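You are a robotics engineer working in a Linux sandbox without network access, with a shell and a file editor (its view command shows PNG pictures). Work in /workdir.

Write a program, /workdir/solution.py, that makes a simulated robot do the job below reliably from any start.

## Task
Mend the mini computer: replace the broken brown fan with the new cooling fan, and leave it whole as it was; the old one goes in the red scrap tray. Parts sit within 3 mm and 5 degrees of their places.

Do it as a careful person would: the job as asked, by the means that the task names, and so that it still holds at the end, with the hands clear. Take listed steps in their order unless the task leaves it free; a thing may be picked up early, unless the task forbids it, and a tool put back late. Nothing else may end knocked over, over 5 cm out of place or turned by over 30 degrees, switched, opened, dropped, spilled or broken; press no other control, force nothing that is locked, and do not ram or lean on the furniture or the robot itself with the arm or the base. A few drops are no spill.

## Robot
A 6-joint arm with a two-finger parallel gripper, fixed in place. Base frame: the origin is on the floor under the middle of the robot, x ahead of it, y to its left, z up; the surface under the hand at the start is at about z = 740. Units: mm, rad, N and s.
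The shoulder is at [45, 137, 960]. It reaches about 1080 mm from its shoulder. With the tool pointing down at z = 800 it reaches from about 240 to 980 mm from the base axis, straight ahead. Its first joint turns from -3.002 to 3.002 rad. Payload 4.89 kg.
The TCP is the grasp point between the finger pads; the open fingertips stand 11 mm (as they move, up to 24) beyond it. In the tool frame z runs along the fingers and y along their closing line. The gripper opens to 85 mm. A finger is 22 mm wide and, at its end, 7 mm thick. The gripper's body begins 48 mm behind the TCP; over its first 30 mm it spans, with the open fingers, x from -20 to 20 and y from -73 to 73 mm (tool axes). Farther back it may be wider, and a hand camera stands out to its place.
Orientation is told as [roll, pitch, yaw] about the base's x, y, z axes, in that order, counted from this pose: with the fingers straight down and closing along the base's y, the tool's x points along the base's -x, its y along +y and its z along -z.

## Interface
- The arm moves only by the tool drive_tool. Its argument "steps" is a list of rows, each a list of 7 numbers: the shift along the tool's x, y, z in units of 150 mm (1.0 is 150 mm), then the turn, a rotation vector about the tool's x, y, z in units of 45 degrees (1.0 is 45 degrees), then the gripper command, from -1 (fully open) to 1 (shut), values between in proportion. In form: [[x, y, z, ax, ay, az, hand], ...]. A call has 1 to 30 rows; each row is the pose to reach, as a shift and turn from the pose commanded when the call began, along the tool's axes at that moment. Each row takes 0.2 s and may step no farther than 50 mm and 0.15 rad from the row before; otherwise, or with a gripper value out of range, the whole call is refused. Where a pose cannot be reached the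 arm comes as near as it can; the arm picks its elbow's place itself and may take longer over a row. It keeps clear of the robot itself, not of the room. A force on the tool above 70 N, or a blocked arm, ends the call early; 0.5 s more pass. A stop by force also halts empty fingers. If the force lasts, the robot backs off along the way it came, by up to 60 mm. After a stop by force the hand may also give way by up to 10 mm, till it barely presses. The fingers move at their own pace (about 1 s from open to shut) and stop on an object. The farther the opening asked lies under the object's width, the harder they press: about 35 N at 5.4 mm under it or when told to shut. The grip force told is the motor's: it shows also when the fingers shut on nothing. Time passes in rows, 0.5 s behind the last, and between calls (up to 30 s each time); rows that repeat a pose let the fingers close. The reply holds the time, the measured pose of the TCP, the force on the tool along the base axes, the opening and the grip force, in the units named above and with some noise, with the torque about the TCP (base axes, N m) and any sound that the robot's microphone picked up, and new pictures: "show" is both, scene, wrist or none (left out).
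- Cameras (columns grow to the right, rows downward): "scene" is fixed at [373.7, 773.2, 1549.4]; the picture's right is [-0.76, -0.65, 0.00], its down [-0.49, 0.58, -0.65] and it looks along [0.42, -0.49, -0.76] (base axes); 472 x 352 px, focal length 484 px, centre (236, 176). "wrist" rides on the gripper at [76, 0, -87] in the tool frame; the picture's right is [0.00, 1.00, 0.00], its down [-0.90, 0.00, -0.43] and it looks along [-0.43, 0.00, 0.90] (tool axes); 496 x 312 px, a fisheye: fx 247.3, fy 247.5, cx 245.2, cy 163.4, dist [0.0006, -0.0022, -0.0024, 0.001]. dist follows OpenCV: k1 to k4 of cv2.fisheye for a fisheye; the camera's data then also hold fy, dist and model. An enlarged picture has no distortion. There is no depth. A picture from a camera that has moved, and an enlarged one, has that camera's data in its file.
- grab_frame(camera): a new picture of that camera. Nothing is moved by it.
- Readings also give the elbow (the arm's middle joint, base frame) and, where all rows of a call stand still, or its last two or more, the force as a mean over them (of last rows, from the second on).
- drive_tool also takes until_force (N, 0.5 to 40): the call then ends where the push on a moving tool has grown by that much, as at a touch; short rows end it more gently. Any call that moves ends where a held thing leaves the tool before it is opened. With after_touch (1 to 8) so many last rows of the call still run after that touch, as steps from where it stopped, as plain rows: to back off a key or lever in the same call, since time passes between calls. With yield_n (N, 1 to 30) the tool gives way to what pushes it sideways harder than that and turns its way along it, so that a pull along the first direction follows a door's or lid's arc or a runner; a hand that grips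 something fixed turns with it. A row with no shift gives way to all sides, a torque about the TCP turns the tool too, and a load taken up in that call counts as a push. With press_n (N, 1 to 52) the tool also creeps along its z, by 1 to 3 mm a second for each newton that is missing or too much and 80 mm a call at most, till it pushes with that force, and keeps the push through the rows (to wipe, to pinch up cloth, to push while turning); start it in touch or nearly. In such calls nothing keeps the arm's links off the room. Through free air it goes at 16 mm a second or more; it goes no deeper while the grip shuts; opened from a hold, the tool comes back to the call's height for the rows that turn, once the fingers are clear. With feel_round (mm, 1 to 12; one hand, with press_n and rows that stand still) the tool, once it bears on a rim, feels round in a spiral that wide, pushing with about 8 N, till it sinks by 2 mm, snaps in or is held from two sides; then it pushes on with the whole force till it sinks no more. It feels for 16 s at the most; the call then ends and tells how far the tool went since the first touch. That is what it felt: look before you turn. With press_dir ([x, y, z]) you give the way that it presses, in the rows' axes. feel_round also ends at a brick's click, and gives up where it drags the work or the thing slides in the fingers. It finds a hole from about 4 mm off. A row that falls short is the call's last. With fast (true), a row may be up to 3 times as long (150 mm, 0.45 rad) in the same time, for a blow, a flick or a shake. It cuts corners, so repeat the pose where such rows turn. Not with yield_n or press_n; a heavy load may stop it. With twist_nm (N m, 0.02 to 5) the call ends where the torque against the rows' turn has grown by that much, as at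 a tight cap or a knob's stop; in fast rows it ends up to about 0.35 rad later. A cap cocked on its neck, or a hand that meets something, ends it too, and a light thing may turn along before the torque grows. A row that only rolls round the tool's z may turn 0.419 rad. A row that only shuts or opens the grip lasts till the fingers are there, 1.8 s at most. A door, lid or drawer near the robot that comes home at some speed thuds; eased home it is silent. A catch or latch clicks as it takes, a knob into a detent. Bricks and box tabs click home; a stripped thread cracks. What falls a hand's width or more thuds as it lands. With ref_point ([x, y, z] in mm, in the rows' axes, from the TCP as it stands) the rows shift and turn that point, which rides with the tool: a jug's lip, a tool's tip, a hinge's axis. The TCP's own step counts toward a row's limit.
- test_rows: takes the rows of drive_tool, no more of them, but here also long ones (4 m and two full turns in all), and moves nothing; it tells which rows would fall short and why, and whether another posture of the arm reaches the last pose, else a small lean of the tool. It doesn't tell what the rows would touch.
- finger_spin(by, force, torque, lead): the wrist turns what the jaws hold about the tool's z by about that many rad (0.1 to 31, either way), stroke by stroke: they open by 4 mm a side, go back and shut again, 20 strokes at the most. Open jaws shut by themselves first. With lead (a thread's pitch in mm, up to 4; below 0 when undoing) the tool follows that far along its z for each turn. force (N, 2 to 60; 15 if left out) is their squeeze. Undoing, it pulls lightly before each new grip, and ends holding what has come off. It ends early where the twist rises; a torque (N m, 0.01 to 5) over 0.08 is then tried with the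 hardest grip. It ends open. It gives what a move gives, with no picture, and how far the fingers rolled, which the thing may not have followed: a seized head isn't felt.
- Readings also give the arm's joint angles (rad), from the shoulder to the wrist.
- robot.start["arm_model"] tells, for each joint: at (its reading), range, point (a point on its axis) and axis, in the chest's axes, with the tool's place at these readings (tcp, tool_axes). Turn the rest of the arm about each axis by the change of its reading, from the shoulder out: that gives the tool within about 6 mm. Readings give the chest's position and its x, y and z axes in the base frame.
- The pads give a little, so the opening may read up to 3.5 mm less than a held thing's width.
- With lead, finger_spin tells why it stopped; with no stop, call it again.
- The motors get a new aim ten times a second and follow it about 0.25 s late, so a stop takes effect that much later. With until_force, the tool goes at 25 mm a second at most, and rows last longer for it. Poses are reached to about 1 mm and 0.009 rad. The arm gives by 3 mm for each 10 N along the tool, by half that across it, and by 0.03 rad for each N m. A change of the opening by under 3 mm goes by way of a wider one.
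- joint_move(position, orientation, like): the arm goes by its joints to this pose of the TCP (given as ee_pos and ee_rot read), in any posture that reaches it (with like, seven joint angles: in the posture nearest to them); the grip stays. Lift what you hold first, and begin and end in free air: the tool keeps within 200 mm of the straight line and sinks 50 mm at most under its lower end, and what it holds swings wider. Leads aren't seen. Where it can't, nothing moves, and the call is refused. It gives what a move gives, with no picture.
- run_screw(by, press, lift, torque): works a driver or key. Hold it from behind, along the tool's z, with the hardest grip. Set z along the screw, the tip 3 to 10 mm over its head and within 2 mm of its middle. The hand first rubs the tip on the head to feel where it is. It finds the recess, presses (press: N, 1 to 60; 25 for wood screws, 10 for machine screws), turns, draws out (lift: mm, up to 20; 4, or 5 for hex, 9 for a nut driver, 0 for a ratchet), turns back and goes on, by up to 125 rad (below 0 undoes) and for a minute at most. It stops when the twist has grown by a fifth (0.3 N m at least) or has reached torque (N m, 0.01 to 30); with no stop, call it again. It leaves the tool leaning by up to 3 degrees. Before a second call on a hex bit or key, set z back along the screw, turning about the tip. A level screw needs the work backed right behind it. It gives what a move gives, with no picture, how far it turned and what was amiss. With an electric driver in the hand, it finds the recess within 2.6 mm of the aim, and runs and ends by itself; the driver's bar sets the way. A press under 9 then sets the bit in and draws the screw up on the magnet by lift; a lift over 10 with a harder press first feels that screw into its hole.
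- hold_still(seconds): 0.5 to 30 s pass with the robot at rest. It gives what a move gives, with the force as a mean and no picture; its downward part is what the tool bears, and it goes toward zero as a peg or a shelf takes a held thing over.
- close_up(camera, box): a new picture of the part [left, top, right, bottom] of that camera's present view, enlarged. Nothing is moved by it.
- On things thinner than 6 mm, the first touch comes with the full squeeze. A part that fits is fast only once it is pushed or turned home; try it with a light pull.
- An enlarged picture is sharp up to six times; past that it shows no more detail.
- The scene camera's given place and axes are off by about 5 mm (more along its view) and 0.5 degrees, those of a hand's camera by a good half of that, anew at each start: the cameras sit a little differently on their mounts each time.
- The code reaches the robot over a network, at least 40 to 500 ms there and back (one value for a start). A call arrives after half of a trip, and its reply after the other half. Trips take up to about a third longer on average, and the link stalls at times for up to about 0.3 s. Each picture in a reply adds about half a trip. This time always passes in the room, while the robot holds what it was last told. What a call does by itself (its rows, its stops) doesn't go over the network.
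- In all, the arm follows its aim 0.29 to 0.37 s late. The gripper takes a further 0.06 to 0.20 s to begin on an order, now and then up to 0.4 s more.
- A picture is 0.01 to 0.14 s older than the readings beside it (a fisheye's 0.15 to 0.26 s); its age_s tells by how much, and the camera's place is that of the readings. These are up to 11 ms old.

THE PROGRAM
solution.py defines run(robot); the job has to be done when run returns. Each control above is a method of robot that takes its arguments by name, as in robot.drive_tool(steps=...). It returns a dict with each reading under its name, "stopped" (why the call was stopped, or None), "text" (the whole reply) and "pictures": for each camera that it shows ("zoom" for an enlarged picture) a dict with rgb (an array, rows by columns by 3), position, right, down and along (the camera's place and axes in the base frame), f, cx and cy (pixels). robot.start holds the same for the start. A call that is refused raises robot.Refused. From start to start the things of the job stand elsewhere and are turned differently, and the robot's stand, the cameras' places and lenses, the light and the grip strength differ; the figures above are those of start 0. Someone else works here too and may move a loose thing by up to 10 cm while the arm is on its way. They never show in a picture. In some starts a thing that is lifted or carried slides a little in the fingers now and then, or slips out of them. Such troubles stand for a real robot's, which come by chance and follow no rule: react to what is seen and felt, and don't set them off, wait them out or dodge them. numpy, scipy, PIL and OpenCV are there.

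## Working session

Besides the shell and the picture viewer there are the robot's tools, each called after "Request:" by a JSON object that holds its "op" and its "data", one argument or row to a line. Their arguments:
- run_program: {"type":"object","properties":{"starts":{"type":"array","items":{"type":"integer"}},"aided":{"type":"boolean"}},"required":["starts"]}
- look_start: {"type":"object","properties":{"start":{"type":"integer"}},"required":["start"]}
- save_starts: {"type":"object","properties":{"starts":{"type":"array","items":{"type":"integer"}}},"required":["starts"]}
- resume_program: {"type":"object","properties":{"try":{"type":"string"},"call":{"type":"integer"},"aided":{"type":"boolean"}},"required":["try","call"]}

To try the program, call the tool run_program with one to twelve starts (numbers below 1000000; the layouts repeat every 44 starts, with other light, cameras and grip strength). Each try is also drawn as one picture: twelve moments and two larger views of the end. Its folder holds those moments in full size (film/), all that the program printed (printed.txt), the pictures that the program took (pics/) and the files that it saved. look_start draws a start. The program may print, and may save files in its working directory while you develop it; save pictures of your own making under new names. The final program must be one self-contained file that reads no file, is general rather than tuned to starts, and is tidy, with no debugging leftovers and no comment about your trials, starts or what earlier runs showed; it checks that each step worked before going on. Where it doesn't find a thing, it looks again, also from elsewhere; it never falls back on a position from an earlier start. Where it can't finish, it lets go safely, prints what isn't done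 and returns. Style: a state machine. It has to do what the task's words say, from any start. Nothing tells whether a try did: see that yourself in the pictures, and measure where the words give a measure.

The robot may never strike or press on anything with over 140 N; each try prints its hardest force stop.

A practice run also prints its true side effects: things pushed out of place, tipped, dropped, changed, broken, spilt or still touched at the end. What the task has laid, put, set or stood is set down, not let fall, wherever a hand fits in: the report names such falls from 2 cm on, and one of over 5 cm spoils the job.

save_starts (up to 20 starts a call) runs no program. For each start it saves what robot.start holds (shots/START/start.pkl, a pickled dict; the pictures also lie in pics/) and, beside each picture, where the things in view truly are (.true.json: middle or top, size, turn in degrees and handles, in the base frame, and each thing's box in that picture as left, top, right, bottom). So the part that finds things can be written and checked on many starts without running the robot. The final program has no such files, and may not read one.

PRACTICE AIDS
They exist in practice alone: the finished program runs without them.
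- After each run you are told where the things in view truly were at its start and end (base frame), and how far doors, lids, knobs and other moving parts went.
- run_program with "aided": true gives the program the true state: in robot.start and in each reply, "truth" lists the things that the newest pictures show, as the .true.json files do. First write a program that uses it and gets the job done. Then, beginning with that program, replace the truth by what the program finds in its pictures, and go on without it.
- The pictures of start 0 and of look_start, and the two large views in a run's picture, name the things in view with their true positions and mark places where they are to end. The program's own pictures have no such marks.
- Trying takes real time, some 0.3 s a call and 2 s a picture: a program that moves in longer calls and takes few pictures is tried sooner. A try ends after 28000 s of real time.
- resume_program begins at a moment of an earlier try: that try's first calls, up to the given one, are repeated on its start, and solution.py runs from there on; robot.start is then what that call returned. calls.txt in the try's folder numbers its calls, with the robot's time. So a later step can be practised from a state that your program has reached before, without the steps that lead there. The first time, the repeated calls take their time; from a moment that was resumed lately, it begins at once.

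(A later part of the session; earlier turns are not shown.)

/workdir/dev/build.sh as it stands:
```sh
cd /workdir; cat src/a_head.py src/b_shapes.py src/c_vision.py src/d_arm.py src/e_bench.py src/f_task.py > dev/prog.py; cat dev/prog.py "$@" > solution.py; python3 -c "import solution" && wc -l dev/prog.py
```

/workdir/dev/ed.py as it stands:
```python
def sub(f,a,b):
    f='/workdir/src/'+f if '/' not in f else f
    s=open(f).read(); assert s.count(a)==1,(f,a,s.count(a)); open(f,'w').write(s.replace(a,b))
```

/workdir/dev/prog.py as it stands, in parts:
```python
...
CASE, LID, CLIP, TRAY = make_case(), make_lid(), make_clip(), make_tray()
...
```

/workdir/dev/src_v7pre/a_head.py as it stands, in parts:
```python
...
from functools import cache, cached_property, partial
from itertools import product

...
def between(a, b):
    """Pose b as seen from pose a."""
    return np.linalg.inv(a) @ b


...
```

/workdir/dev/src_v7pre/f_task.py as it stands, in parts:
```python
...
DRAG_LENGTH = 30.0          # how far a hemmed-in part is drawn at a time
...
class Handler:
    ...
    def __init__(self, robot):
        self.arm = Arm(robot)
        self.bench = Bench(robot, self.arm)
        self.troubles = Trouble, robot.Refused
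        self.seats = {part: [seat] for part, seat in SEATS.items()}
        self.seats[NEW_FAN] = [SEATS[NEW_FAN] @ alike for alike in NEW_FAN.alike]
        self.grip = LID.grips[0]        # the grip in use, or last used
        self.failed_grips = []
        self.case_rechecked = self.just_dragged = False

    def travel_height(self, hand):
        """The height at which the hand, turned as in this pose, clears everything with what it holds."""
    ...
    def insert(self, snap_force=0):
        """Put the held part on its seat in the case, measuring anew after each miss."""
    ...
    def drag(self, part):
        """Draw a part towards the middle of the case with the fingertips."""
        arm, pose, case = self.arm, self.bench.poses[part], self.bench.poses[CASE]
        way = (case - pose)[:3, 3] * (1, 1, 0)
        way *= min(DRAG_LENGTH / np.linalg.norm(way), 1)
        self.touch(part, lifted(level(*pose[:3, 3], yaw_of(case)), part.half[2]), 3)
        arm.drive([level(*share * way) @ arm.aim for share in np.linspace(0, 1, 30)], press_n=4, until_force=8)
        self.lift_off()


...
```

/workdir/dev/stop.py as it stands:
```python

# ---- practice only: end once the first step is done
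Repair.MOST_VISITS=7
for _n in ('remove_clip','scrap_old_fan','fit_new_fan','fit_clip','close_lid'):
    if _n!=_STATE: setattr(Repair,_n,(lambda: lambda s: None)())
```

```bash
cd /workdir; grep -v "attitude" runs/037_start24/log.txt | cut -c1-200 | head -120
```

```text
 191.5 c1           TRUTH mini computer case [704.0, 641.0, 770.0] -64.0 0
 191.5 c1           TRUTH cooling fan [653.0, 454.0, 747.0] 67.0 0
 191.5 c1           TRUTH blue fan clip [734.0, 542.0, 747.0] -63.0 0
 191.5 c1           TRUTH vented lid [499.0, 551.0, 752.0] -64.0 0
 191.5 c1           TRUTH broken brown fan [692.0, 582.0, 769.0] -70.0 13
 191.5 c1           TRUTH red scrap tray [596.0, 267.0, 752.0] -122.0 0
 195.3 c2         drive   667.4  508.8  865.1 yaw    7.6 tilt  0.2 err [0.1 0.  0.1] F [0.1, -0.4, 0.6] o 60.9  
 197.0 c3         drive   667.4  508.9  869.0 yaw    7.6 tilt  0.2 err [ 0.1  0.1 -0.1] F [-0.8, 0.8, -0.5] o 60.9  
 200.1 c4         drive   542.4  479.7 1020.0 yaw   33.6 tilt  0.2 err [0.2 0.2 0. ] F [-0.1, -0.3, 0.6] o 60.9  
 203.5 c6         drive   347.4  432.4 1020.5 yaw   41.4 tilt  0.3 err [-1.1 -0.2  0.5] F [0.6, 0.2, 0.3] o 60.9  
 206.9 c8         drive   494.0  286.3 1019.3 yaw   18.5 tilt  0.2 err [-0.2  0.2 -0.7] F [0.7, 0.1, 0.2] o 60.9  
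 206.9 c9   scrap_old_fan
 206.9 c9   locate old fan
 206.9 c9   study old fan
 211.6 c10        drive   590.9  429.6 1020.1 yaw   87.7 tilt  0.2 err [ 0.3 -0.4  0.1] F [0.5, 0.3, -0.8] o 60.9  
 215.9 c11        drive   686.2  573.9 1019.3 yaw  153.4 tilt  0.3 err [-0.9  0.1 -0.7] F [0.2, 0.3, -0.1] o 60.9  
 222.3 c13        drive   659.6  602.2 1020.3 yaw   36.2 tilt  0.3 err [ 0.2 -0.5  0.3] F [0.4, -0.2, 1.1] o 60.9  
 228.9 c15        drive   643.6  618.2 1019.9 yaw  -82.5 tilt  0.3 err [ 0.5 -0.2 -0.1] F [-0.3, 0.1, 0.1] o 60.9  
 228.9 c16     fit#0 old fan   692.3  582.0  768.5 yaw   20.0 tilt 13.1 q 0.87 FALLEN 150.0 13s
 243.9 c17        drive   664.9  597.5 1020.0 yaw  -84.6 tilt  0.2 err [-0.   0.4  0. ] F [0.1, 0.7, -0.3] o 60.9  
 250.3 c19        drive   659.4  559.9 1019.4 yaw   33.8 tilt  0.2 err [ 0.4  0.1 -0.6] F [-0.5, -0.7, -0.4] o 60.9  
 256.8 c21        drive   709.5  548.9 1019.7 yaw  151.3 tilt  0.1 err [ 0.1  0.5 -0.3] F [-0.4, 0.8, 0.5] o 60.9  
 256.8 c22     fit#1 old fan   692.6  582.0  768.0 yaw   20.0 tilt 12.4 q 0.82 FALLEN 25.0 12s
 256.8 c22  locate tray
 274.5 c23        drive   652.8  408.2  935.8 yaw   61.4 tilt  0.1 err [-0.5  1.  -0.2] F [0.2, 0.8, 0.5] o 60.9  
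 279.8 c24        drive   597.7  266.0  852.0 yaw  -31.5 tilt  0.2 err [0.5 0.1 0. ] F [-0.4, 0.3, -0.4] o 60.9  
 279.8 c25     fit#2 tray   596.2  266.3  752.5 yaw   58.3 tilt  0.0 q 0.94 e0.92 
 279.8 c25  pick old fan
 279.8 c25    grip w 50 o 66.0 at [ 0. 14. 18.] rel tilt 15   706.9  583.1  785.8 yaw   18.4 tilt 18.7 cost 99.2
 279.8 c25  drag old fan
 284.8 c26        drive   692.2  581.7  852.3 yaw   26.0 tilt  0.2 err [-0.4 -0.3  0.3] F [-0.3, 0.8, 0.2] o 60.9  
 286.9 c27        drive   692.2  581.7  852.4 yaw   26.0 tilt  0.2 err [-0.4 -0.3  0.4] F [-0.2, 0.1, -0.9] o 0.0  
 292.4 c28        drive   692.9  582.0  801.5 yaw   26.0 tilt  0.2 err [ 0.3 -0.  19.8] F [-0.3, -0.2, -0.1] o 0.0  stopped in row 24: the force on the tool changed by as much as was ask
 294.2 c29        drive   692.9  583.6  801.7 yaw   26.0 tilt  0.2 err [ -5.2 -27.9   0.2] F [-0.1, -0.7, 1.2] o 0.0  stopped in row 6: the force on the tool changed by as much as was aske
 297.3 c30        drive   693.6  583.5  821.9 yaw   26.0 tilt  0.2 err [ -4.5 -28.    0.4] F [-0.5, 0.3, 0.2] o 0.0  
 298.4 c31    TROUBLE the old fan was hemmed in and has been drawn aside
 298.4 c31  PRINT Trouble with the step to put the old fan in the tray: the old fan was hemmed in and has been drawn aside
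 298.4 c31  recover
 298.4 c31  let_go
 300.4 c32        drive   693.7  583.5  821.9 yaw   26.0 tilt  0.2 err [0.1 0.  0. ] F [-0.1, -0.5, -0.4] o 66.5  
 302.7 c33        drive   693.6  583.4  846.9 yaw   26.0 tilt  0.2 err [ 0.  -0.2  0. ] F [0.1, 0.3, 0.3] o 66.5  
 303.8 c34  scrap_old_fan
 303.8 c34  locate old fan
 305.5 c35        drive   693.7  583.3  851.8 yaw   26.0 tilt  0.2 err [ 0.1 -0.1 -0.2] F [0.8, 0.3, 0.1] o 66.5  
 305.5 c35  study old fan
 311.4 c36        drive   665.2  596.8 1020.5 yaw  -84.7 tilt  0.1 err [ 0.2 -0.3  0.5] F [-0.6, -0.4, 0.5] o 66.5  
 317.8 c38        drive   659.2  559.9 1020.6 yaw   33.7 tilt  0.2 err [-0.1  0.   0.6] F [-0.2, 0.0, 0.1] o 66.5  
 324.3 c40        drive   709.5  548.2 1020.1 yaw  151.4 tilt  0.1 err [ 0.1 -0.2  0.1] F [0.0, 0.3, 0.2] o 66.5  
 324.3 c41     fit#3 old fan   692.0  581.9  768.8 yaw  110.2 tilt 13.0 q 0.85 FALLEN 150.0 12s
 338.4 c42        drive   709.5  548.2 1020.1 yaw  151.4 tilt  0.1 err [ 0.2 -0.4  0.1] F [0.7, 0.1, -0.3] o 66.5  
 344.8 c44        drive   658.7  559.4 1020.2 yaw   33.8 tilt  0.2 err [-0.  -0.4  0.2] F [1.0, 0.8, -0.1] o 66.5  
 351.2 c46        drive   664.7  597.3 1020.0 yaw  -84.7 tilt  0.2 err [-0.1  0.   0. ] F [-0.2, 0.5, 0.6] o 66.5  
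 351.2 c47     fit#4 old fan   692.3  581.8  768.3 yaw -159.7 tilt 12.5 q 0.85 FALLEN 25.0 12s
 351.2 c47  locate tray
 368.4 c48        drive   596.4  266.4  851.8 yaw  -31.7 tilt  0.2 err [ 0.2  0.1 -0.2] F [-0.3, -0.4, 0.2] o 66.5  
 368.4 c49     fit#5 tray   596.5  266.5  752.5 yaw   58.3 tilt  0.0 q 0.96 e0.94 
 368.4 c49  pick old fan
 368.4 c49    grip w 50 o 66.0 at [ 0. 14. 18.] rel tilt 15   706.5  582.8  786.1 yaw   18.6 tilt 19.0 cost 96.2
 373.1 c50        drive   694.7  562.6  851.9 yaw   18.7 tilt 19.0 err [-0.6 -0.5 -0.1] F [-0.4, 0.3, 0.0] o 66.5  
 378.8 c51        drive   706.4  583.4  785.8 yaw   18.7 tilt 18.9 err [-0.1  0.6 -0.3] F [0.5, -0.2, -0.4] o 66.5  
 378.8 c52          TRUTH mini computer case [705.0, 645.0, 770.0] -67.0 0
 378.8 c52          TRUTH broken brown fan [690.0, 584.0, 769.0] -68.0 13
 384.6 c52        drive   704.9  582.3  787.2 yaw   19.8 tilt 18.9 err [-1.6 -0.5  1.1] F [-4.6, -3.4, 1.5] o 55.5  
 384.6 c52    TROUBLE the fingers missed the old fan
 384.6 c52  PRINT Trouble with the step to put the old fan in the tray: the fingers missed the old fan
 384.6 c52  recover
 384.6 c52  let_go
 384.6 c53          TRUTH broken brown fan [689.0, 584.0, 769.0] -67.0 13
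 386.5 c53        drive   704.7  582.3  787.2 yaw   19.6 tilt 19.0 err [-1.8 -0.5  1.1] F [0.2, -0.9, 0.5] o 66.3  
 388.8 c54        drive   702.7  576.1  809.8 yaw   18.5 tilt 19.0 err [0.2 0.4 0. ] F [0.8, -0.1, -0.7] o 66.3  
 389.9 c55  scrap_old_fan
 389.9 c55  locate old fan
 391.8 c56        drive   702.5  576.0  852.2 yaw   18.5 tilt 19.0 err [-0.2 -0.1  0.2] F [-0.1, 0.0, 0.5] o 66.3  
 391.8 c56  study old fan
 397.5 c57        drive   664.5  597.4 1019.9 yaw  -84.9 tilt  0.1 err [-0.5  0.3 -0.1] F [0.2, -0.8, 0.4] o 66.3  
 403.9 c59        drive   659.3  559.6 1019.7 yaw   33.7 tilt  0.2 err [ 0.3 -0.  -0.3] F [1.3, -0.4, 0.1] o 66.3  
 410.3 c61        drive   709.6  549.1 1019.6 yaw  151.3 tilt  0.3 err [ 0.2  0.7 -0.4] F [-0.4, 0.3, -0.5] o 66.3  
 410.3 c62     fit#6 old fan   689.6  583.7  768.3 yaw  -67.4 tilt 12.9 q 0.79 FALLEN 150.0 12s
 424.2 c63        drive   707.8  550.9 1019.6 yaw  151.8 tilt  0.2 err [ 0.4  0.1 -0.4] F [0.1, 0.7, -0.1] o 66.3  
 430.6 c65        drive   656.6  560.9 1020.3 yaw   34.0 tilt  0.2 err [ 0.3 -0.5  0.3] F [0.0, -0.4, -0.2] o 66.3  
 437.1 c67        drive   662.7  599.5 1020.3 yaw  -84.5 tilt  0.2 err [-0.   0.2  0.3] F [-0.2, -0.1, 0.2] o 66.3  
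 437.1 c68     fit#7 old fan   689.6  584.0  767.4 yaw  -67.4 tilt 12.5 q 0.76 FALLEN 25.0 12s
 437.1 c68  locate tray
 453.9 c69        drive   596.3  266.7  851.9 yaw  -31.7 tilt  0.3 err [-0.2  0.2 -0.1] F [0.2, 0.0, -0.3] o 66.3  
 453.9 c70     fit#8 tray   596.2  266.4  752.5 yaw   58.3 tilt  0.0 q 0.95 e0.93 
 453.9 c70  pick old fan
 453.9 c70    grip w 50 o 66.0 at [-24.   0.  18.] rel tilt 15   681.6  602.2  790.6 yaw  112.5 tilt  2.7 cost 119.5
 453.9 c70  drag old fan
 458.8 c71        drive   689.3  583.6  852.5 yaw   25.9 tilt  0.2 err [-0.3 -0.4  0.5] F [-0.3, 0.2, 0.2] o 66.3  
 460.9 c72        drive   689.3  583.6  852.6 yaw   25.9 tilt  0.2 err [-0.3 -0.4  0.6] F [0.1, -0.4, -1.0] o 0.1  
 466.4 c73        drive   689.6  584.6  801.3 yaw   25.9 tilt  0.2 err [-0.   0.6 20.2] F [-0.3, 0.3, 0.4] o 0.1  stopped in row 24: the force on the tool changed by as much as was ask
 466.4 c74          TRUTH broken brown fan [691.0, 587.0, 769.0] -67.0 13
 469.6 c74        drive   691.9  593.3  802.9 yaw   25.8 tilt  0.1 err [ -4.9 -19.8   1.6] F [0.4, -0.5, 1.8] o 0.1  stopped in row 13: the force on the tool changed by as much as was ask
 469.6 c75          TRUTH broken brown fan [692.0, 586.0, 769.0] -67.0 13
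 472.7 c75        drive   692.2  593.0  822.6 yaw   25.8 tilt  0.0 err [ -4.6 -20.1   1.3] F [0.3, 0.8, -0.6] o 0.1  
 473.8 c76    TROUBLE the old fan was hemmed in and has been drawn aside
 473.8 c76  PRINT Trouble with the step to put the old fan in the tray: the old fan was hemmed in and has been drawn aside
 473.8 c76  recover
 473.8 c76  let_go
 475.9 c77        drive   692.1  593.0  822.5 yaw   25.8 tilt  0.0 err [-0.1  0.  -0.1] F [0.6, 0.1, -0.6] o 66.1  
 478.1 c78        drive   691.7  593.1  847.5 yaw   25.8 tilt  0.0 err [-0.5  0.1 -0.1] F [0.5, -0.2, -0.5] o 66.1  
 479.2 c79  scrap_old_fan
 479.2 c79  locate old fan
 480.9 c80        drive   691.6  593.2  851.5 yaw   25.8 tilt  0.0 err [-0.1  0.1 -0.5] F [-0.3, 0.3, -0.1] o 66.1  
 480.9 c80  study old fan
 486.8 c81        drive   663.0  599.5 1020.2 yaw  -84.6 tilt  0.2 err [0.4 0.  0.2] F [0.3, 0.7, 0.7] o 66.1  
 493.2 c83        drive   657.2  561.6 1020.3 yaw   33.8 tilt  0.1 err [ 0.8 -0.1  0.3] F [0.3, -0.1, -0.9] o 66.1  
 499.6 c85        drive   707.1  550.9 1020.1 yaw  151.7 tilt  0.0 err [-0.2 -0.   0.1] F [0.6, 0.7, 0.0] o 66.1  
 499.6 c86     fit#9 old fan   692.0  586.2  768.4 yaw   23.3 tilt 12.4 q 0.84 FALLEN 150.0 13s
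 514.3 c87        drive   707.1  551.0 1020.2 yaw  151.7 tilt  0.0 err [-0.1 -0.   0.2] F [0.4, 1.1, 0.5] o 66.1  
 520.7 c89        drive   659.1  563.8 1019.9 yaw   34.0 tilt  0.1 err [ 0.3 -0.1 -0.1] F [-0.3, -0.6, 0.0] o 66.1  
 527.1 c91        drive   662.6  599.6 1020.4 yaw  -84.6 tilt  0.2 err [-0.1  0.2  0.4] F [-0.7, -0.1, 0.5] o 66.1  
 527.1 c92     fit#10 old fan   692.1  586.2  767.4 yaw   23.1 tilt 12.3 q 0.81 FALLEN 25.0 12s
 527.1 c92  locate tray
 544.3 c93        drive   596.3  266.2  852.0 yaw  -31.7 tilt  0.2 err [ 0.1 -0.2  0. ] F [-0.6, 0.3, 0.0] o 66.1  
 544.3 c94     fit#11 tray   596.5  266.5  752.5 yaw   58.4 tilt  0.0 q 0.96 e0.94 
 544.3 c94  pick old fan
 544.3 c94    grip w 50 o 66.0 at [-30.   0.  19.] rel tilt 30   682.1  608.9  792.2 yaw  113.0 tilt 17.7 cost 135.8
 549.6 c95        drive   635.4  446.2  851.6 yaw   42.7 tilt  8.9 err [ 0.3 -0.1 -0.4] F [-0.4, 1.1, -0.7] o 66.1  
 554.1 c96        drive   673.9  626.3  851.3 yaw  112.8 tilt 18.0 err [-0.2  0.1 -0.7] F [0.1, 0.4, 0.6] o 66.1  
```

View /workdir/runs/037_start24/film.png

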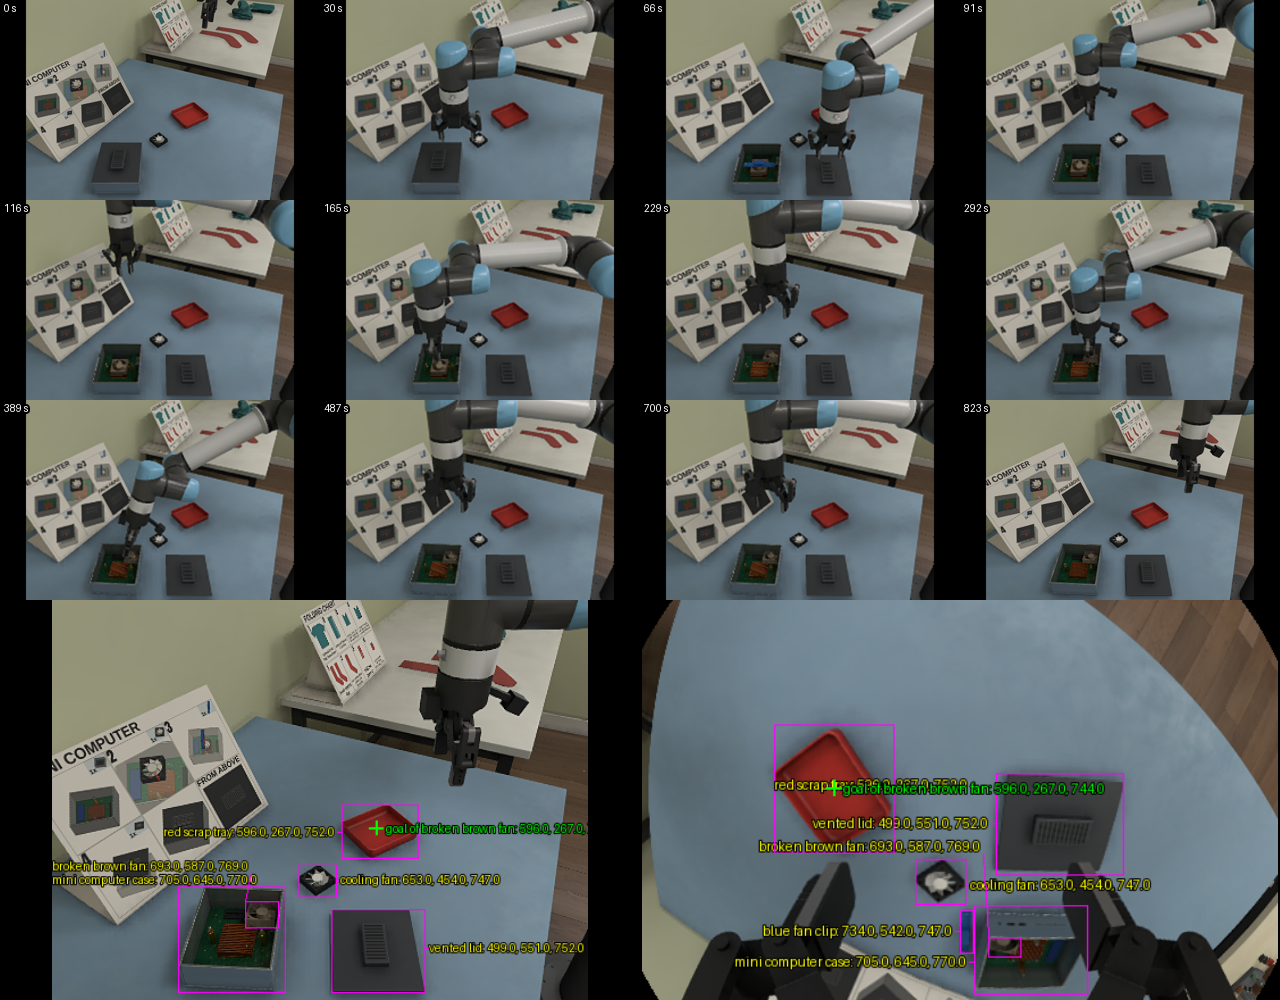

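```bash
cd /workdir; cat dev/ed.py; python3 - <<'E'
import sys; sys.path.insert(0,'dev')
from ed import sub
sub('a_head.py','from itertools import product','from itertools import cycle, product')
sub('f_task.py','''        self.case_rechecked = self.just_dragged = False
''','''        self.case_rechecked = self.just_dragged = False
        self.drag_axes = cycle([(1, 1, 0), (0, 1, 0), (1, 0, 0)])
''')
sub('f_task.py','''        """Draw a part towards the middle of the case with the fingertips."""
        arm, pose, case = self.arm, self.bench.poses[part], self.bench.poses[CASE]
        way = (case - pose)[:3, 3] * (1, 1, 0)
        way *= min(DRAG_LENGTH / np.linalg.norm(way), 1)
''','''        """Draw a part towards the middle of the case with the fingertips: straight, or along a wall, in turn."""
        arm, pose, case = self.arm, self.bench.poses[part], self.bench.poses[CASE]
        way = case[:3, :3] @ (-between(case, pose)[:3, 3] * next(self.drag_axes))
        way *= DRAG_LENGTH / max(np.linalg.norm(way), DRAG_LENGTH)
''')
E
sed -i 's/MOST_VISITS=7/MOST_VISITS=9/' dev/stop.py; sh dev/build.sh dev/hook.py dev/resume.py dev/stop.py
```

```text
def sub(f,a,b):
    f='/workdir/src/'+f if '/' not in f else f
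    s=open(f).read(); assert s.count(a)==1,(f,a,s.count(a)); open(f,'w').write(s.replace(a,b))
1344 dev/prog.py
```

Request:
{"op": "resume_program", "data": {
  "try": "030_start24",
  "call": 87,
  "aided": true
}}

```text
start 24: the program ran to its end; ended at 591 s after 116 calls; force stops 0; side effects: none; picture: runs/038_start24/film.png
truly, at the start (base frame, mm): mini computer case middle [703.0, 641.0, 770.0], turned -64.0 degrees; cooling fan middle [653.0, 454.0, 747.0], turned 67.0 degrees; vented lid middle [703.0, 641.0, 805.0], turned -64.0 degrees; red scrap tray top [596.0, 267.0, 744.0], turned -122.0 degrees; red scrap tray middle [596.0, 267.0, 752.0], turned -122.0 degrees
truly, at the end (base frame, mm): mini computer case middle [704.0, 642.0, 770.0], turned -65.0 degrees; cooling fan middle [653.0, 454.0, 747.0], turned 67.0 degrees; blue fan clip middle [734.0, 542.0, 747.0], turned -63.0 degrees; vented lid middle [499.0, 551.0, 752.0], turned -64.0 degrees; broken brown fan middle [597.0, 267.0, 751.0], turned 148.0 degrees; red scrap tray top [596.0, 267.0, 744.0], turned -122.0 degrees; red scrap tray middle [596.0, 267.0, 752.0], turned -122.0 degrees
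Trouble with the step to put the old fan in the tray: the old fan was hemmed in and has been drawn aside
Trouble with the step to put the old fan in the tray: the fingers missed the old fan
Trouble with the step to put the old fan in the tray: the old fan was hemmed in and has been drawn aside
Done: the new fan is in, the computer is closed and the old fan is in the tray.
```

```bash
cd /workdir; grep -n "INDUCED\|recover\|remove_clip\|fit_clip" runs/030_start37/log.txt | head -8;  grep -n "INDUCED\|recover\|fit_clip" runs/030_start43/log.txt | head -14
```

```text
62:  64.4 c39  remove_clip
77:  78.2 c47  INDUCED clip 0.15 [-17. -20.  54.]
83:  83.7 c50  recover
87:  88.8 c53  remove_clip
120: 151.7 c71  recover
129: 156.8 c74  remove_clip
155: 213.3 c89  recover
161: 216.6 c91  remove_clip
158: 200.4 c92  INDUCED new fan 0.6 [ 11. -38.  53.]
162: 208.4 c95  recover
192: 291.1 c115 recover
231: 379.4 c139 recover
285: 521.5 c175 recover
322: 585.1 c195 fit_clip
339: 607.3 c204 INDUCED clip 0.08 [-2. -1. 54.]
343: 616.0 c207 recover
347: 621.4 c210 fit_clip
377: 695.1 c229 recover
382: 701.2 c232 fit_clip
409: 770.8 c250 recover
412: 775.2 c252 fit_clip
438: 848.0 c269 recover
```

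```bash
cd /workdir; python3 dev/mkres.py 030_start37 53 remove_clip && sh dev/build.sh dev/hook.py dev/resume.py dev/stop.py
```

```text
1344 dev/prog.py
```

Request:
{"op": "resume_program", "data": {
  "try": "030_start37",
  "call": 53,
  "aided": true
}}

```text
start 37: the program ran to its end; ended at 981 s after 334 calls; force stops 0; side effects: none; picture: runs/039_start37/film.png
truly, at the start (base frame, mm): mini computer case middle [337.0, 791.0, 770.0], turned -45.0 degrees; cooling fan middle [380.0, 501.0, 747.0], turned 122.0 degrees; vented lid middle [337.0, 791.0, 805.0], turned -45.0 degrees; red scrap tray top [520.0, 624.0, 744.0], turned -116.0 degrees; red scrap tray middle [520.0, 624.0, 752.0], turned -116.0 degrees
truly, at the end (base frame, mm): mini computer case middle [337.0, 791.0, 770.0], turned -45.0 degrees; cooling fan middle [380.0, 501.0, 747.0], turned 122.0 degrees; blue fan clip middle [309.0, 815.0, 761.0], turned 135.0 degrees; vented lid middle [209.0, 600.0, 752.0], turned -45.0 degrees; broken brown fan middle [296.0, 822.0, 774.0], turned 135.0 degrees; red scrap tray top [520.0, 624.0, 744.0], turned -116.0 degrees
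Trouble with the step to take the fan clip off: the clip was hemmed in and has been drawn aside
Trouble with the step to take the fan clip off: the fingers met something on their way to the clip
Trouble with the step to take the fan clip off: the clip was hemmed in and has been drawn aside
Trouble with the step to take the fan clip off: the fingers met something on their way to the clip
Trouble with the step to take the fan clip off: the clip was hemmed in and has been drawn aside
Trouble with the step to take the fan clip off: the fingers met something on their way to the clip
Trouble with the step to take the fan clip off: the clip was hemmed in and has been drawn aside
Trouble with the step to take the fan clip off: the clip is nowhere to be seen
Trouble with the step to take the fan clip off: the clip is nowhere to be seen
Not done: take the fan clip off; put the old fan in the tray; fit the new fan; put the clip back; put the lid back; check the result
```

```bash
cd /workdir; python3 dev/mkres.py 030_start43 210 fit_clip && sh dev/build.sh dev/hook.py dev/resume.py dev/stop.py
```

```text
1344 dev/prog.py
```

Request:
{"op": "resume_program", "data": {
  "try": "030_start43",
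  "call": 210,
  "aided": true
}}

```text
start 43: the program ran to its end; ended at 1236 s after 182 calls; force stops 0; side effects: none; picture: runs/040_start43/film.png
truly, at the start (base frame, mm): mini computer case middle [769.0, 568.0, 770.0], turned -36.0 degrees; cooling fan middle [687.0, 357.0, 747.0], turned 80.0 degrees; vented lid middle [769.0, 568.0, 805.0], turned -36.0 degrees; red scrap tray top [843.0, 96.0, 744.0], turned -98.0 degrees
truly, at the end (base frame, mm): mini computer case middle [769.0, 568.0, 770.0], turned -36.0 degrees; cooling fan middle [769.0, 568.0, 773.0], turned 144.0 degrees; blue fan clip middle [769.0, 568.0, 789.0], turned -36.0 degrees; vented lid middle [542.0, 470.0, 752.0], turned -36.0 degrees; broken brown fan middle [844.0, 94.0, 751.0], turned -98.0 degrees; red scrap tray top [843.0, 96.0, 744.0], turned -98.0 degrees
Trouble with the step to put the clip back: the clip was hemmed in and has been drawn aside
Trouble with the step to put the clip back: the fingers met something on their way to the clip
Trouble with the step to put the clip back: the clip was hemmed in and has been drawn aside
Trouble with the step to put the clip back: the fingers missed the clip
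Trouble with the step to put the clip back: the clip was hemmed in and has been drawn aside
Trouble with the step to put the clip back: the clip hangs askew and has to be taken anew
Done: the new fan is in, the computer is closed and the old fan is in the tray.
```

```bash
cd /workdir; ls runs | tail -4; grep -v "attitude" runs/039_start37/log.txt | grep -v " drive .* tilt  0.[0-9] err.* o [0-9.]*  $" | cut -c1-200 | head -90
```

```text
037_start24
038_start24
039_start37
040_start43
  88.8 c1           TRUTH mini computer case [337.0, 791.0, 770.0] -45.0 0
  88.8 c1           TRUTH cooling fan [380.0, 501.0, 747.0] 122.0 0
  88.8 c1           TRUTH blue fan clip [295.0, 816.0, 762.0] 154.0 98
  88.8 c1           TRUTH vented lid [209.0, 600.0, 752.0] -45.0 0
  88.8 c1           TRUTH broken brown fan [337.0, 791.0, 773.0] -45.0 0
  88.8 c1           TRUTH red scrap tray [520.0, 624.0, 752.0] -116.0 0
 101.6 c8   remove_clip
 101.6 c8   locate clip
 101.6 c8   study clip
 122.7 c15     fit#0 clip   297.2  815.5  763.2 yaw -116.4 tilt 82.6 q 0.73 FALLEN 150.0 8s
 145.1 c21     fit#1 clip   295.5  815.8  761.3 yaw -116.3 tilt 97.1 q 0.76 FALLEN 25.0 8s
 145.1 c21  pick clip
 145.1 c21    grip w 33.4 o 49.4 at [ 0. 27.  9.] rel tilt 90   306.5  810.3  787.4 yaw  -26.3 tilt  7.1 cost 24.9
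 145.1 c21  drag clip
 160.8 c22        drive   284.4  815.7  852.1 yaw   44.5 tilt  8.1 err [ 0.8 -0.2  0.1] F [0.5, 1.0, -0.5] o 59.8  
 162.7 c23        drive   284.4  815.7  852.1 yaw   44.5 tilt  8.1 err [ 0.8 -0.2  0.1] F [0.1, 0.3, -0.1] o 0.1  
 162.7 c24          TRUTH blue fan clip [295.0, 816.0, 763.0] 145.0 95
 168.3 c24        drive   289.7  816.7  795.6 yaw   44.5 tilt  8.1 err [-2.3  0.9 21.1] F [0.8, -0.4, 2.8] o 0.1  stopped in row 24: the force on the tool changed by as much as was ask
 168.3 c25          TRUTH blue fan clip [300.0, 813.0, 761.0] 144.0 112
 168.3 c25          TRUTH broken brown fan [338.0, 791.0, 774.0] -45.0 0
 172.8 c25        drive   302.0  808.8  795.0 yaw   44.4 tilt  7.9 err [-13.2   8.8  -0.6] F [-1.0, 1.0, 0.0] o 0.1  stopped in row 20: the force on the tool changed by as much as was ask
 172.8 c26          TRUTH broken brown fan [338.0, 791.0, 773.0] -45.0 0
 175.8 c26        drive   301.9  808.9  814.9 yaw   44.5 tilt  8.0 err [-13.3   8.9  -0.7] F [0.0, -0.2, 0.4] o 0.1  
 176.9 c27    TROUBLE the clip was hemmed in and has been drawn aside
 176.9 c27  PRINT Trouble with the step to take the fan clip off: the clip was hemmed in and has been drawn aside
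 176.9 c27  recover
 176.9 c27  let_go
 178.7 c28        drive   301.9  808.9  814.8 yaw   44.5 tilt  8.0 err [ 0.   0.  -0.1] F [-1.1, -0.8, -0.1] o 49.6  
 180.9 c29        drive   298.1  809.1  839.7 yaw   44.5 tilt  8.0 err [-0.3  0.2  0. ] F [0.9, 0.4, -0.1] o 49.6  
 182.0 c30  remove_clip
 182.0 c30  locate clip
 183.6 c31        drive   298.0  809.3  852.6 yaw   44.5 tilt  8.0 err [-0.1  0.2  0.6] F [-0.3, -0.2, -0.3] o 49.6  
 183.6 c31  study clip
 201.7 c37     fit#2 clip   300.4  812.5  760.6 yaw   62.1 tilt 108.0 q 0.77 FALLEN 150.0 7s
 223.6 c43     fit#3 clip   300.7  812.9  760.3 yaw -117.7 tilt 108.4 q 0.83 FALLEN 25.0 8s
 223.6 c43  pick clip
 223.6 c43    grip w 33.4 o 49.4 at [ 0. 27.  9.] rel tilt 90   315.0  803.4  783.5 yaw  -30.3 tilt 18.5 cost 123.5
 235.1 c44        drive   333.4  789.0  851.4 yaw  -30.4 tilt 18.5 err [ 0.1 -0.6 -0.6] F [0.5, -0.8, 0.5] o 49.6  
 235.1 c45          TRUTH broken brown fan [337.0, 792.0, 774.0] -45.0 0
 239.9 c45        drive   320.1  800.1  803.2 yaw  -30.3 tilt 18.6 err [ 5.1 -3.3 19.7] F [-0.2, -0.9, 2.4] o 49.6  stopped in row 21: the force on the tool changed by as much as was ask
 239.9 c45    TROUBLE the fingers met something on their way to the clip
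 239.9 c45  PRINT Trouble with the step to take the fan clip off: the fingers met something on their way to the clip
 239.9 c45  recover
 239.9 c45  let_go
 239.9 c46          TRUTH broken brown fan [337.0, 791.0, 773.0] -45.0 0
 242.2 c46        drive   326.5  795.4  826.6 yaw  -30.4 tilt 18.5 err [-0.1  0.7 -0.1] F [-0.3, -0.2, -0.8] o 49.6  
 243.3 c47  remove_clip
 243.3 c47  locate clip
 244.9 c48        drive   325.6  795.3  852.2 yaw  -30.4 tilt 18.5 err [-0.9 -0.1  0.2] F [0.7, 0.7, -0.8] o 49.6  
 244.9 c48  study clip
 260.3 c54     fit#4 clip   300.5  812.7  761.4 yaw   61.6 tilt 109.4 q 0.78 FALLEN 150.0 8s
 282.6 c60     fit#5 clip   300.7  813.0  759.8 yaw -117.7 tilt 108.1 q 0.81 FALLEN 25.0 8s
 282.6 c60  pick clip
 282.6 c60    grip w 33.4 o 49.4 at [ 0. 27.  9.] rel tilt 90   315.0  803.5  783.0 yaw  149.7 tilt 18.3 cost 130.6
 282.6 c60  drag clip
 296.4 c61        drive   280.4  817.7  936.4 yaw   40.1 tilt  4.0 err [-0.  -0.4  0.4] F [0.1, 0.6, -0.2] o 49.6  
 301.6 c62        drive   288.8  813.6  851.4 yaw  134.6 tilt  8.1 err [ 0.2  0.5 -0.6] F [0.4, -0.4, -0.3] o 49.6  
 303.5 c63        drive   288.8  813.6  851.5 yaw  134.6 tilt  8.1 err [ 0.2  0.5 -0.5] F [0.2, -0.6, 0.6] o 0.0  
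 303.5 c64          TRUTH blue fan clip [300.0, 813.0, 761.0] 144.0 111
 308.9 c64        drive   294.8  813.1  795.7 yaw  134.5 tilt  8.1 err [-2.5  0.1 22.7] F [-0.6, 0.9, 1.9] o 0.0  stopped in row 24: the force on the tool changed by as much as was ask
 308.9 c65          TRUTH blue fan clip [306.0, 817.0, 761.0] 145.0 113
 315.7 c65        drive   302.5  820.1  795.1 yaw  134.5 tilt  8.1 err [ 0.8  0.3 -0.6] F [0.1, -0.2, 2.3] o 0.0  
 315.7 c66          TRUTH blue fan clip [306.0, 817.0, 761.0] 143.0 113
 318.8 c66        drive   302.2  819.7  812.3 yaw  134.6 tilt  8.2 err [ 0.5 -0.1 -3.4] F [0.4, -0.6, -0.8] o 0.0  
 319.8 c67    TROUBLE the clip was hemmed in and has been drawn aside
 319.8 c67  PRINT Trouble with the step to take the fan clip off: the clip was hemmed in and has been drawn aside
 319.8 c67  recover
 319.8 c67  let_go
 321.7 c68        drive   302.1  819.7  812.3 yaw  134.6 tilt  8.2 err [-0.1  0.   0. ] F [-0.6, 0.1, -0.2] o 49.1  
 323.9 c69        drive   298.0  819.6  837.3 yaw  134.6 tilt  8.2 err [-0.6 -0.1  0.3] F [-0.3, 0.0, 0.4] o 49.1  
 324.9 c70  remove_clip
 324.9 c70  locate clip
 326.6 c71        drive   298.2  818.8  851.6 yaw  134.6 tilt  8.2 err [ 0.2 -0.8 -0.4] F [0.3, -0.5, 0.8] o 49.1  
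 326.6 c71  study clip
 342.6 c77     fit#6 clip   307.3  816.3  759.8 yaw   52.6 tilt 107.4 q 0.80 FALLEN 150.0 8s
 364.9 c83     fit#7 clip   307.2  816.6  760.2 yaw   53.0 tilt 111.3 q 0.82 FALLEN 25.0 10s
 364.9 c83  pick clip
 364.9 c83    grip w 33.4 o 49.4 at [ 0. 27.  9.] rel tilt 90   321.8  805.6  782.5 yaw  143.2 tilt 21.3 cost 183.6
 378.2 c84        drive   343.3  789.7  853.0 yaw  143.5 tilt 21.2 err [-0.3  0.2  1. ] F [0.2, 0.0, 0.4] o 49.1  
 382.9 c85        drive   328.6  801.1  804.5 yaw  143.0 tilt 21.2 err [ 6.8 -4.5 22. ] F [0.1, 0.5, 0.7] o 49.1  stopped in row 20: the force on the tool changed by as much as was ask
 382.9 c85    TROUBLE the fingers met something on their way to the clip
 382.9 c85  PRINT Trouble with the step to take the fan clip off: the fingers met something on their way to the clip
 382.9 c85  recover
 382.9 c85  let_go
 385.1 c86        drive   335.6  794.9  827.5 yaw  143.0 tilt 21.2 err [-0.3 -0.3 -0.2] F [0.1, 0.0, 0.8] o 49.1  
 386.2 c87  remove_clip
 386.2 c87  locate clip
 387.8 c88        drive   336.3  795.7  852.5 yaw  143.0 tilt 21.2 err [0.7 0.8 0.5] F [0.1, 0.6, -0.8] o 49.1  
 387.8 c88  study clip
 403.6 c94     fit#8 clip   307.3  816.4  759.6 yaw   53.0 tilt 108.2 q 0.80 FALLEN 150.0 10s
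```

View /workdir/runs/039_start37/film.png

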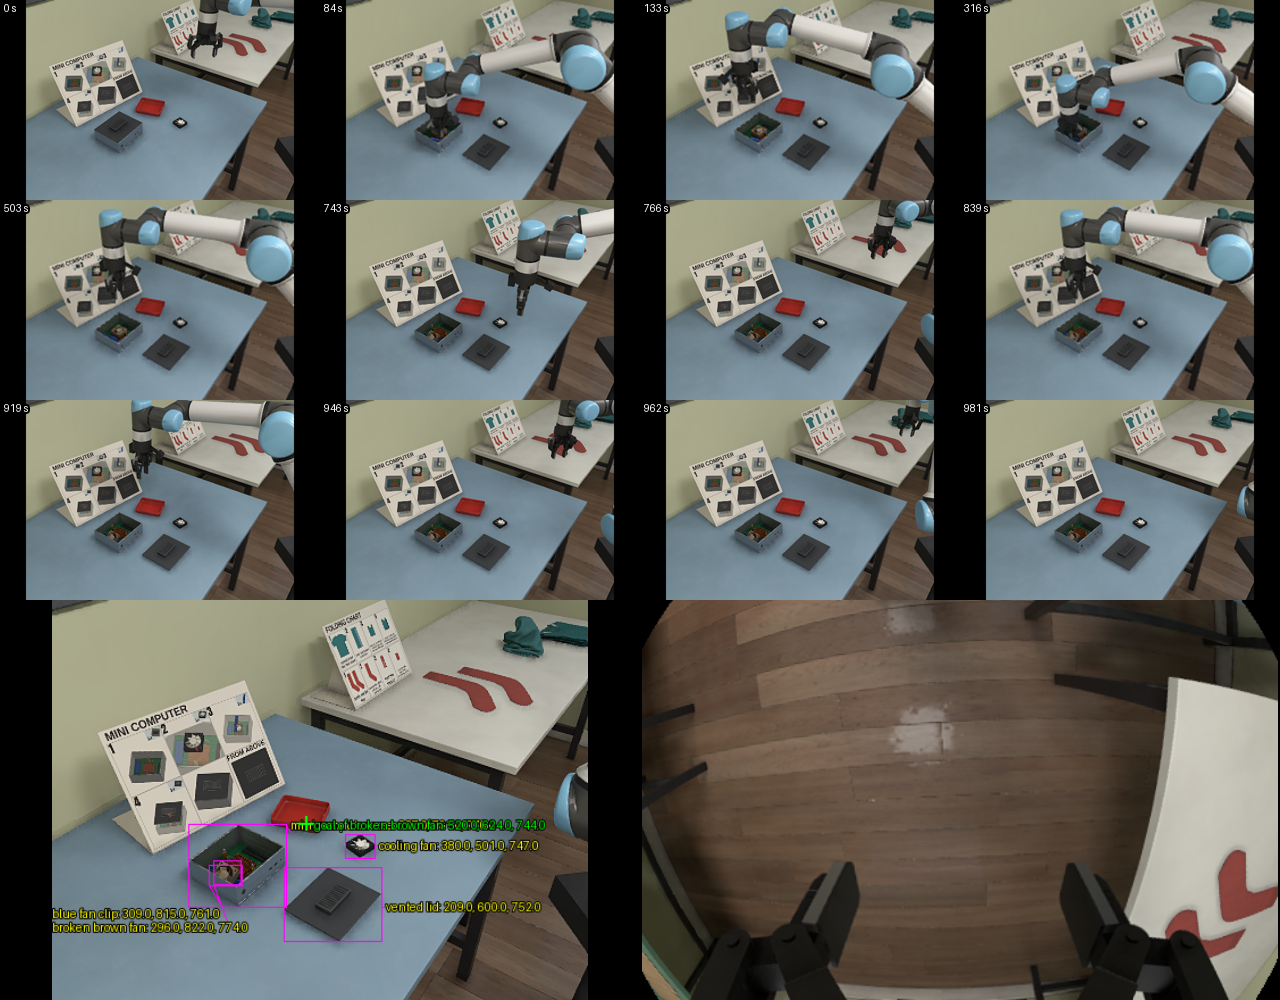

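```bash
cd /workdir; cat dev/g3.py | head -40; grep -n "grip w\|FALLEN\|TRUTH blue\|TROUBLE\|drag" runs/040_start43/log.txt | cut -c1-170 | head -50
```

```text
import sys,pickle,time; sys.path.insert(0,'dev')
exec(''.join(open(f'src/{n}.py').read() for n in ('a_head','b_shapes','c_vision','d_arm','e_bench','f_task')))
SH={s.name:s for s in (CASE,LID,CLIP,TRAY,OLD_FAN,NEW_FAN)}
def handler(case,part,pose):
    h=Handler.__new__(Handler); b=Bench.__new__(Bench); h.bench=b; b.held=None; b.poses={CASE:case,part:pose}
    if part is CLIP: b.poses[OLD_FAN]=case@SEATS[OLD_FAN]
    h.seats={p:[s] for p,s in SEATS.items()}; h.seats[NEW_FAN]=[SEATS[NEW_FAN]@a for a in NEW_FAN.alike]; h.failed_grips=[]
    return h
if __name__=='__main__':
  for d,n,case,pose,res in pickle.load(open('dev/landed.pkl','rb')):
    part=SH[n]
    if part is OLD_FAN and tilt_of(pose)>np.pi/2: pose=pose@UPSIDE_DOWN
    h=handler(case,part,pose); t=time.time(); g=h.best_grip(part); t=time.time()-t
    p=between(case,pose); hand=pose@g.hand
    cr=h.bench.crowding(hand,g,part)
    print('%-12s %-7s'%(d,n),np.round(p[:3,3]).astype(int),'yaw %4.0f tilt %3.0f'%(np.degrees(yaw_of(p)),np.degrees(tilt_of(p))),'| crowd %3d w %4.1f'%(cr,g.width),'' if len(g)==3 else 'o %2.0f'%g.opening,'lean %2.0f rel %3.0f cost %4.1f'%(np.degrees(tilt_of(hand)),np.degrees(tilt_of(g.hand)),g.cost),'%.1fs'%t,res)
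3: 621.4 c1           TRUTH blue fan clip [727.0, 585.0, 762.0] 158.0 164
21: 660.1 c15     fit#0 clip   725.0  585.1  766.6 yaw   51.2 tilt 148.6 q 0.75 FALLEN 150.0 8s
28: 685.2 c21     fit#1 clip   726.7  585.0  763.2 yaw -134.3 tilt 158.5 q 0.78 FALLEN 25.0 8s
30: 685.2 c21    grip w 16 o 23.0 at [ 36.  -0. -26.] rel tilt 165   748.9  612.3  790.2 yaw   64.5 tilt 28.3 cost 52.1
31: 685.2 c21  drag clip
34: 701.5 c24          TRUTH blue fan clip [727.0, 585.0, 762.0] 158.0 165
37: 707.3 c25          TRUTH blue fan clip [729.0, 585.0, 762.0] 157.0 166
41: 715.1 c27    TROUBLE the clip was hemmed in and has been drawn aside
57: 741.0 c37     fit#2 clip   730.5  583.3  762.9 yaw  -67.0 tilt 170.5 q 0.89 FALLEN 150.0 8s
64: 764.4 c43     fit#3 clip   728.1  584.3  763.0 yaw   44.6 tilt 162.6 q 0.79 FALLEN 25.0 8s
66: 764.4 c43    grip w 16 o 23.0 at [ 36.  -0. -26.] rel tilt 165   749.2  612.3  790.3 yaw   64.2 tilt 24.9 cost 55.9
69: 783.2 c45    TROUBLE the fingers met something on their way to the clip
85: 807.2 c54     fit#4 clip   730.4  583.4  762.4 yaw  108.6 tilt 170.6 q 0.89 FALLEN 150.0 9s
92: 831.8 c60     fit#5 clip   728.2  584.5  762.9 yaw   45.3 tilt 162.3 q 0.80 FALLEN 25.0 8s
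94: 831.8 c60    grip w 16 o 23.0 at [ 36.  -0. -26.] rel tilt 165   749.4  612.5  790.1 yaw -115.9 tilt 25.1 cost 57.8
95: 831.8 c60  drag clip
98: 848.0 c63          TRUTH blue fan clip [729.0, 585.0, 762.0] 157.0 168
100: 854.0 c64          TRUTH blue fan clip [733.0, 589.0, 762.0] 154.0 174
103: 860.9 c65          TRUTH blue fan clip [733.0, 589.0, 761.0] 151.0 166
105: 865.3 c66    TROUBLE the clip was hemmed in and has been drawn aside
121: 891.3 c76     fit#6 clip   734.7  586.9  763.0 yaw  102.9 tilt 173.7 q 0.90 FALLEN 150.0 8s
128: 915.1 c82     fit#7 clip   734.7  586.5  764.0 yaw  105.5 tilt 175.2 q 0.78 FALLEN 25.0 8s
130: 915.1 c82    grip w 16 o 32.0 at [-36.  -0. -26.] rel tilt 165   714.9  555.8  789.2 yaw   59.8 tilt 13.9 cost 27.3
136: 936.0 c86          TRUTH blue fan clip [730.0, 591.0, 772.0] -129.0 92
138: 937.8 c86    TROUBLE the fingers missed the clip
142: 937.8 c87          TRUTH blue fan clip [730.0, 592.0, 762.0] -75.0 88
155: 963.9 c96     fit#8 clip   731.3  590.9  760.4 yaw   57.3 tilt 102.9 q 0.81 FALLEN 150.0 8s
162: 987.8 c102    fit#9 clip   731.3  590.5  759.8 yaw -122.5 tilt 103.6 q 0.75 FALLEN 25.0 8s
164: 987.8 c102   grip w 33.4 o 49.4 at [ -0. -27.   9.] rel tilt 90   717.7  597.3  784.3 yaw  -30.2 tilt 13.8 cost 77.9
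165: 987.8 c102 drag clip
169:1009.1 c106         TRUTH blue fan clip [730.0, 592.0, 762.0] -72.0 88
172:1014.9 c107         TRUTH blue fan clip [733.0, 590.0, 761.0] -31.0 81
175:1018.5 c108         TRUTH blue fan clip [733.0, 590.0, 761.0] -31.0 80
177:1022.8 c109   TROUBLE the clip was hemmed in and has been drawn aside
193:1047.5 c119    fit#10 clip   735.1  588.6  760.9 yaw -119.4 tilt 103.7 q 0.86 FALLEN 150.0 7s
200:1070.5 c125    fit#11 clip   735.3  588.6  761.2 yaw -121.5 tilt 98.8 q 0.76 FALLEN 25.0 7s
202:1070.5 c125   grip w 33.4 o 49.4 at [ -0. -27.   9.] rel tilt 90   724.1  595.4  786.9 yaw  -31.5 tilt  8.8 cost 1.6
205:1087.7 c128         TRUTH blue fan clip [733.0, 590.0, 761.0] -32.0 81
207:1089.5 c129         TRUTH blue fan clip [733.0, 590.0, 775.0] -33.0 81
209:1092.1 c130         TRUTH blue fan clip [734.0, 588.0, 823.0] -33.0 81
214:1094.3 c131   TROUBLE the clip hangs askew and has to be taken anew
218:1094.3 c132         TRUTH blue fan clip [655.0, 594.0, 826.0] -45.0 26
222:1099.1 c134         TRUTH blue fan clip [618.0, 632.0, 762.0] -45.0 23
224:1105.3 c135         TRUTH blue fan clip [619.0, 632.0, 762.0] -45.0 23
228:1105.3 c136         TRUTH blue fan clip [618.0, 632.0, 819.0] -45.0 23
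230:1108.5 c137         TRUTH blue fan clip [554.0, 616.0, 819.0] -45.0 22
234:1111.0 c139         TRUTH blue fan clip [502.0, 668.0, 750.0] -45.0 22
240:1118.1 c141         TRUTH blue fan clip [504.0, 666.0, 747.0] -45.0 0
255:1147.1 c152    fit#17 clip   502.6  665.7  747.7 yaw   44.7 tilt  0.4 q 0.91 FALLEN 150.0 8s
262:1170.6 c158    fit#18 clip   503.6  665.7  749.7 yaw -135.5 tilt  1.6 q 0.79 FALLEN 25.0 8s
```

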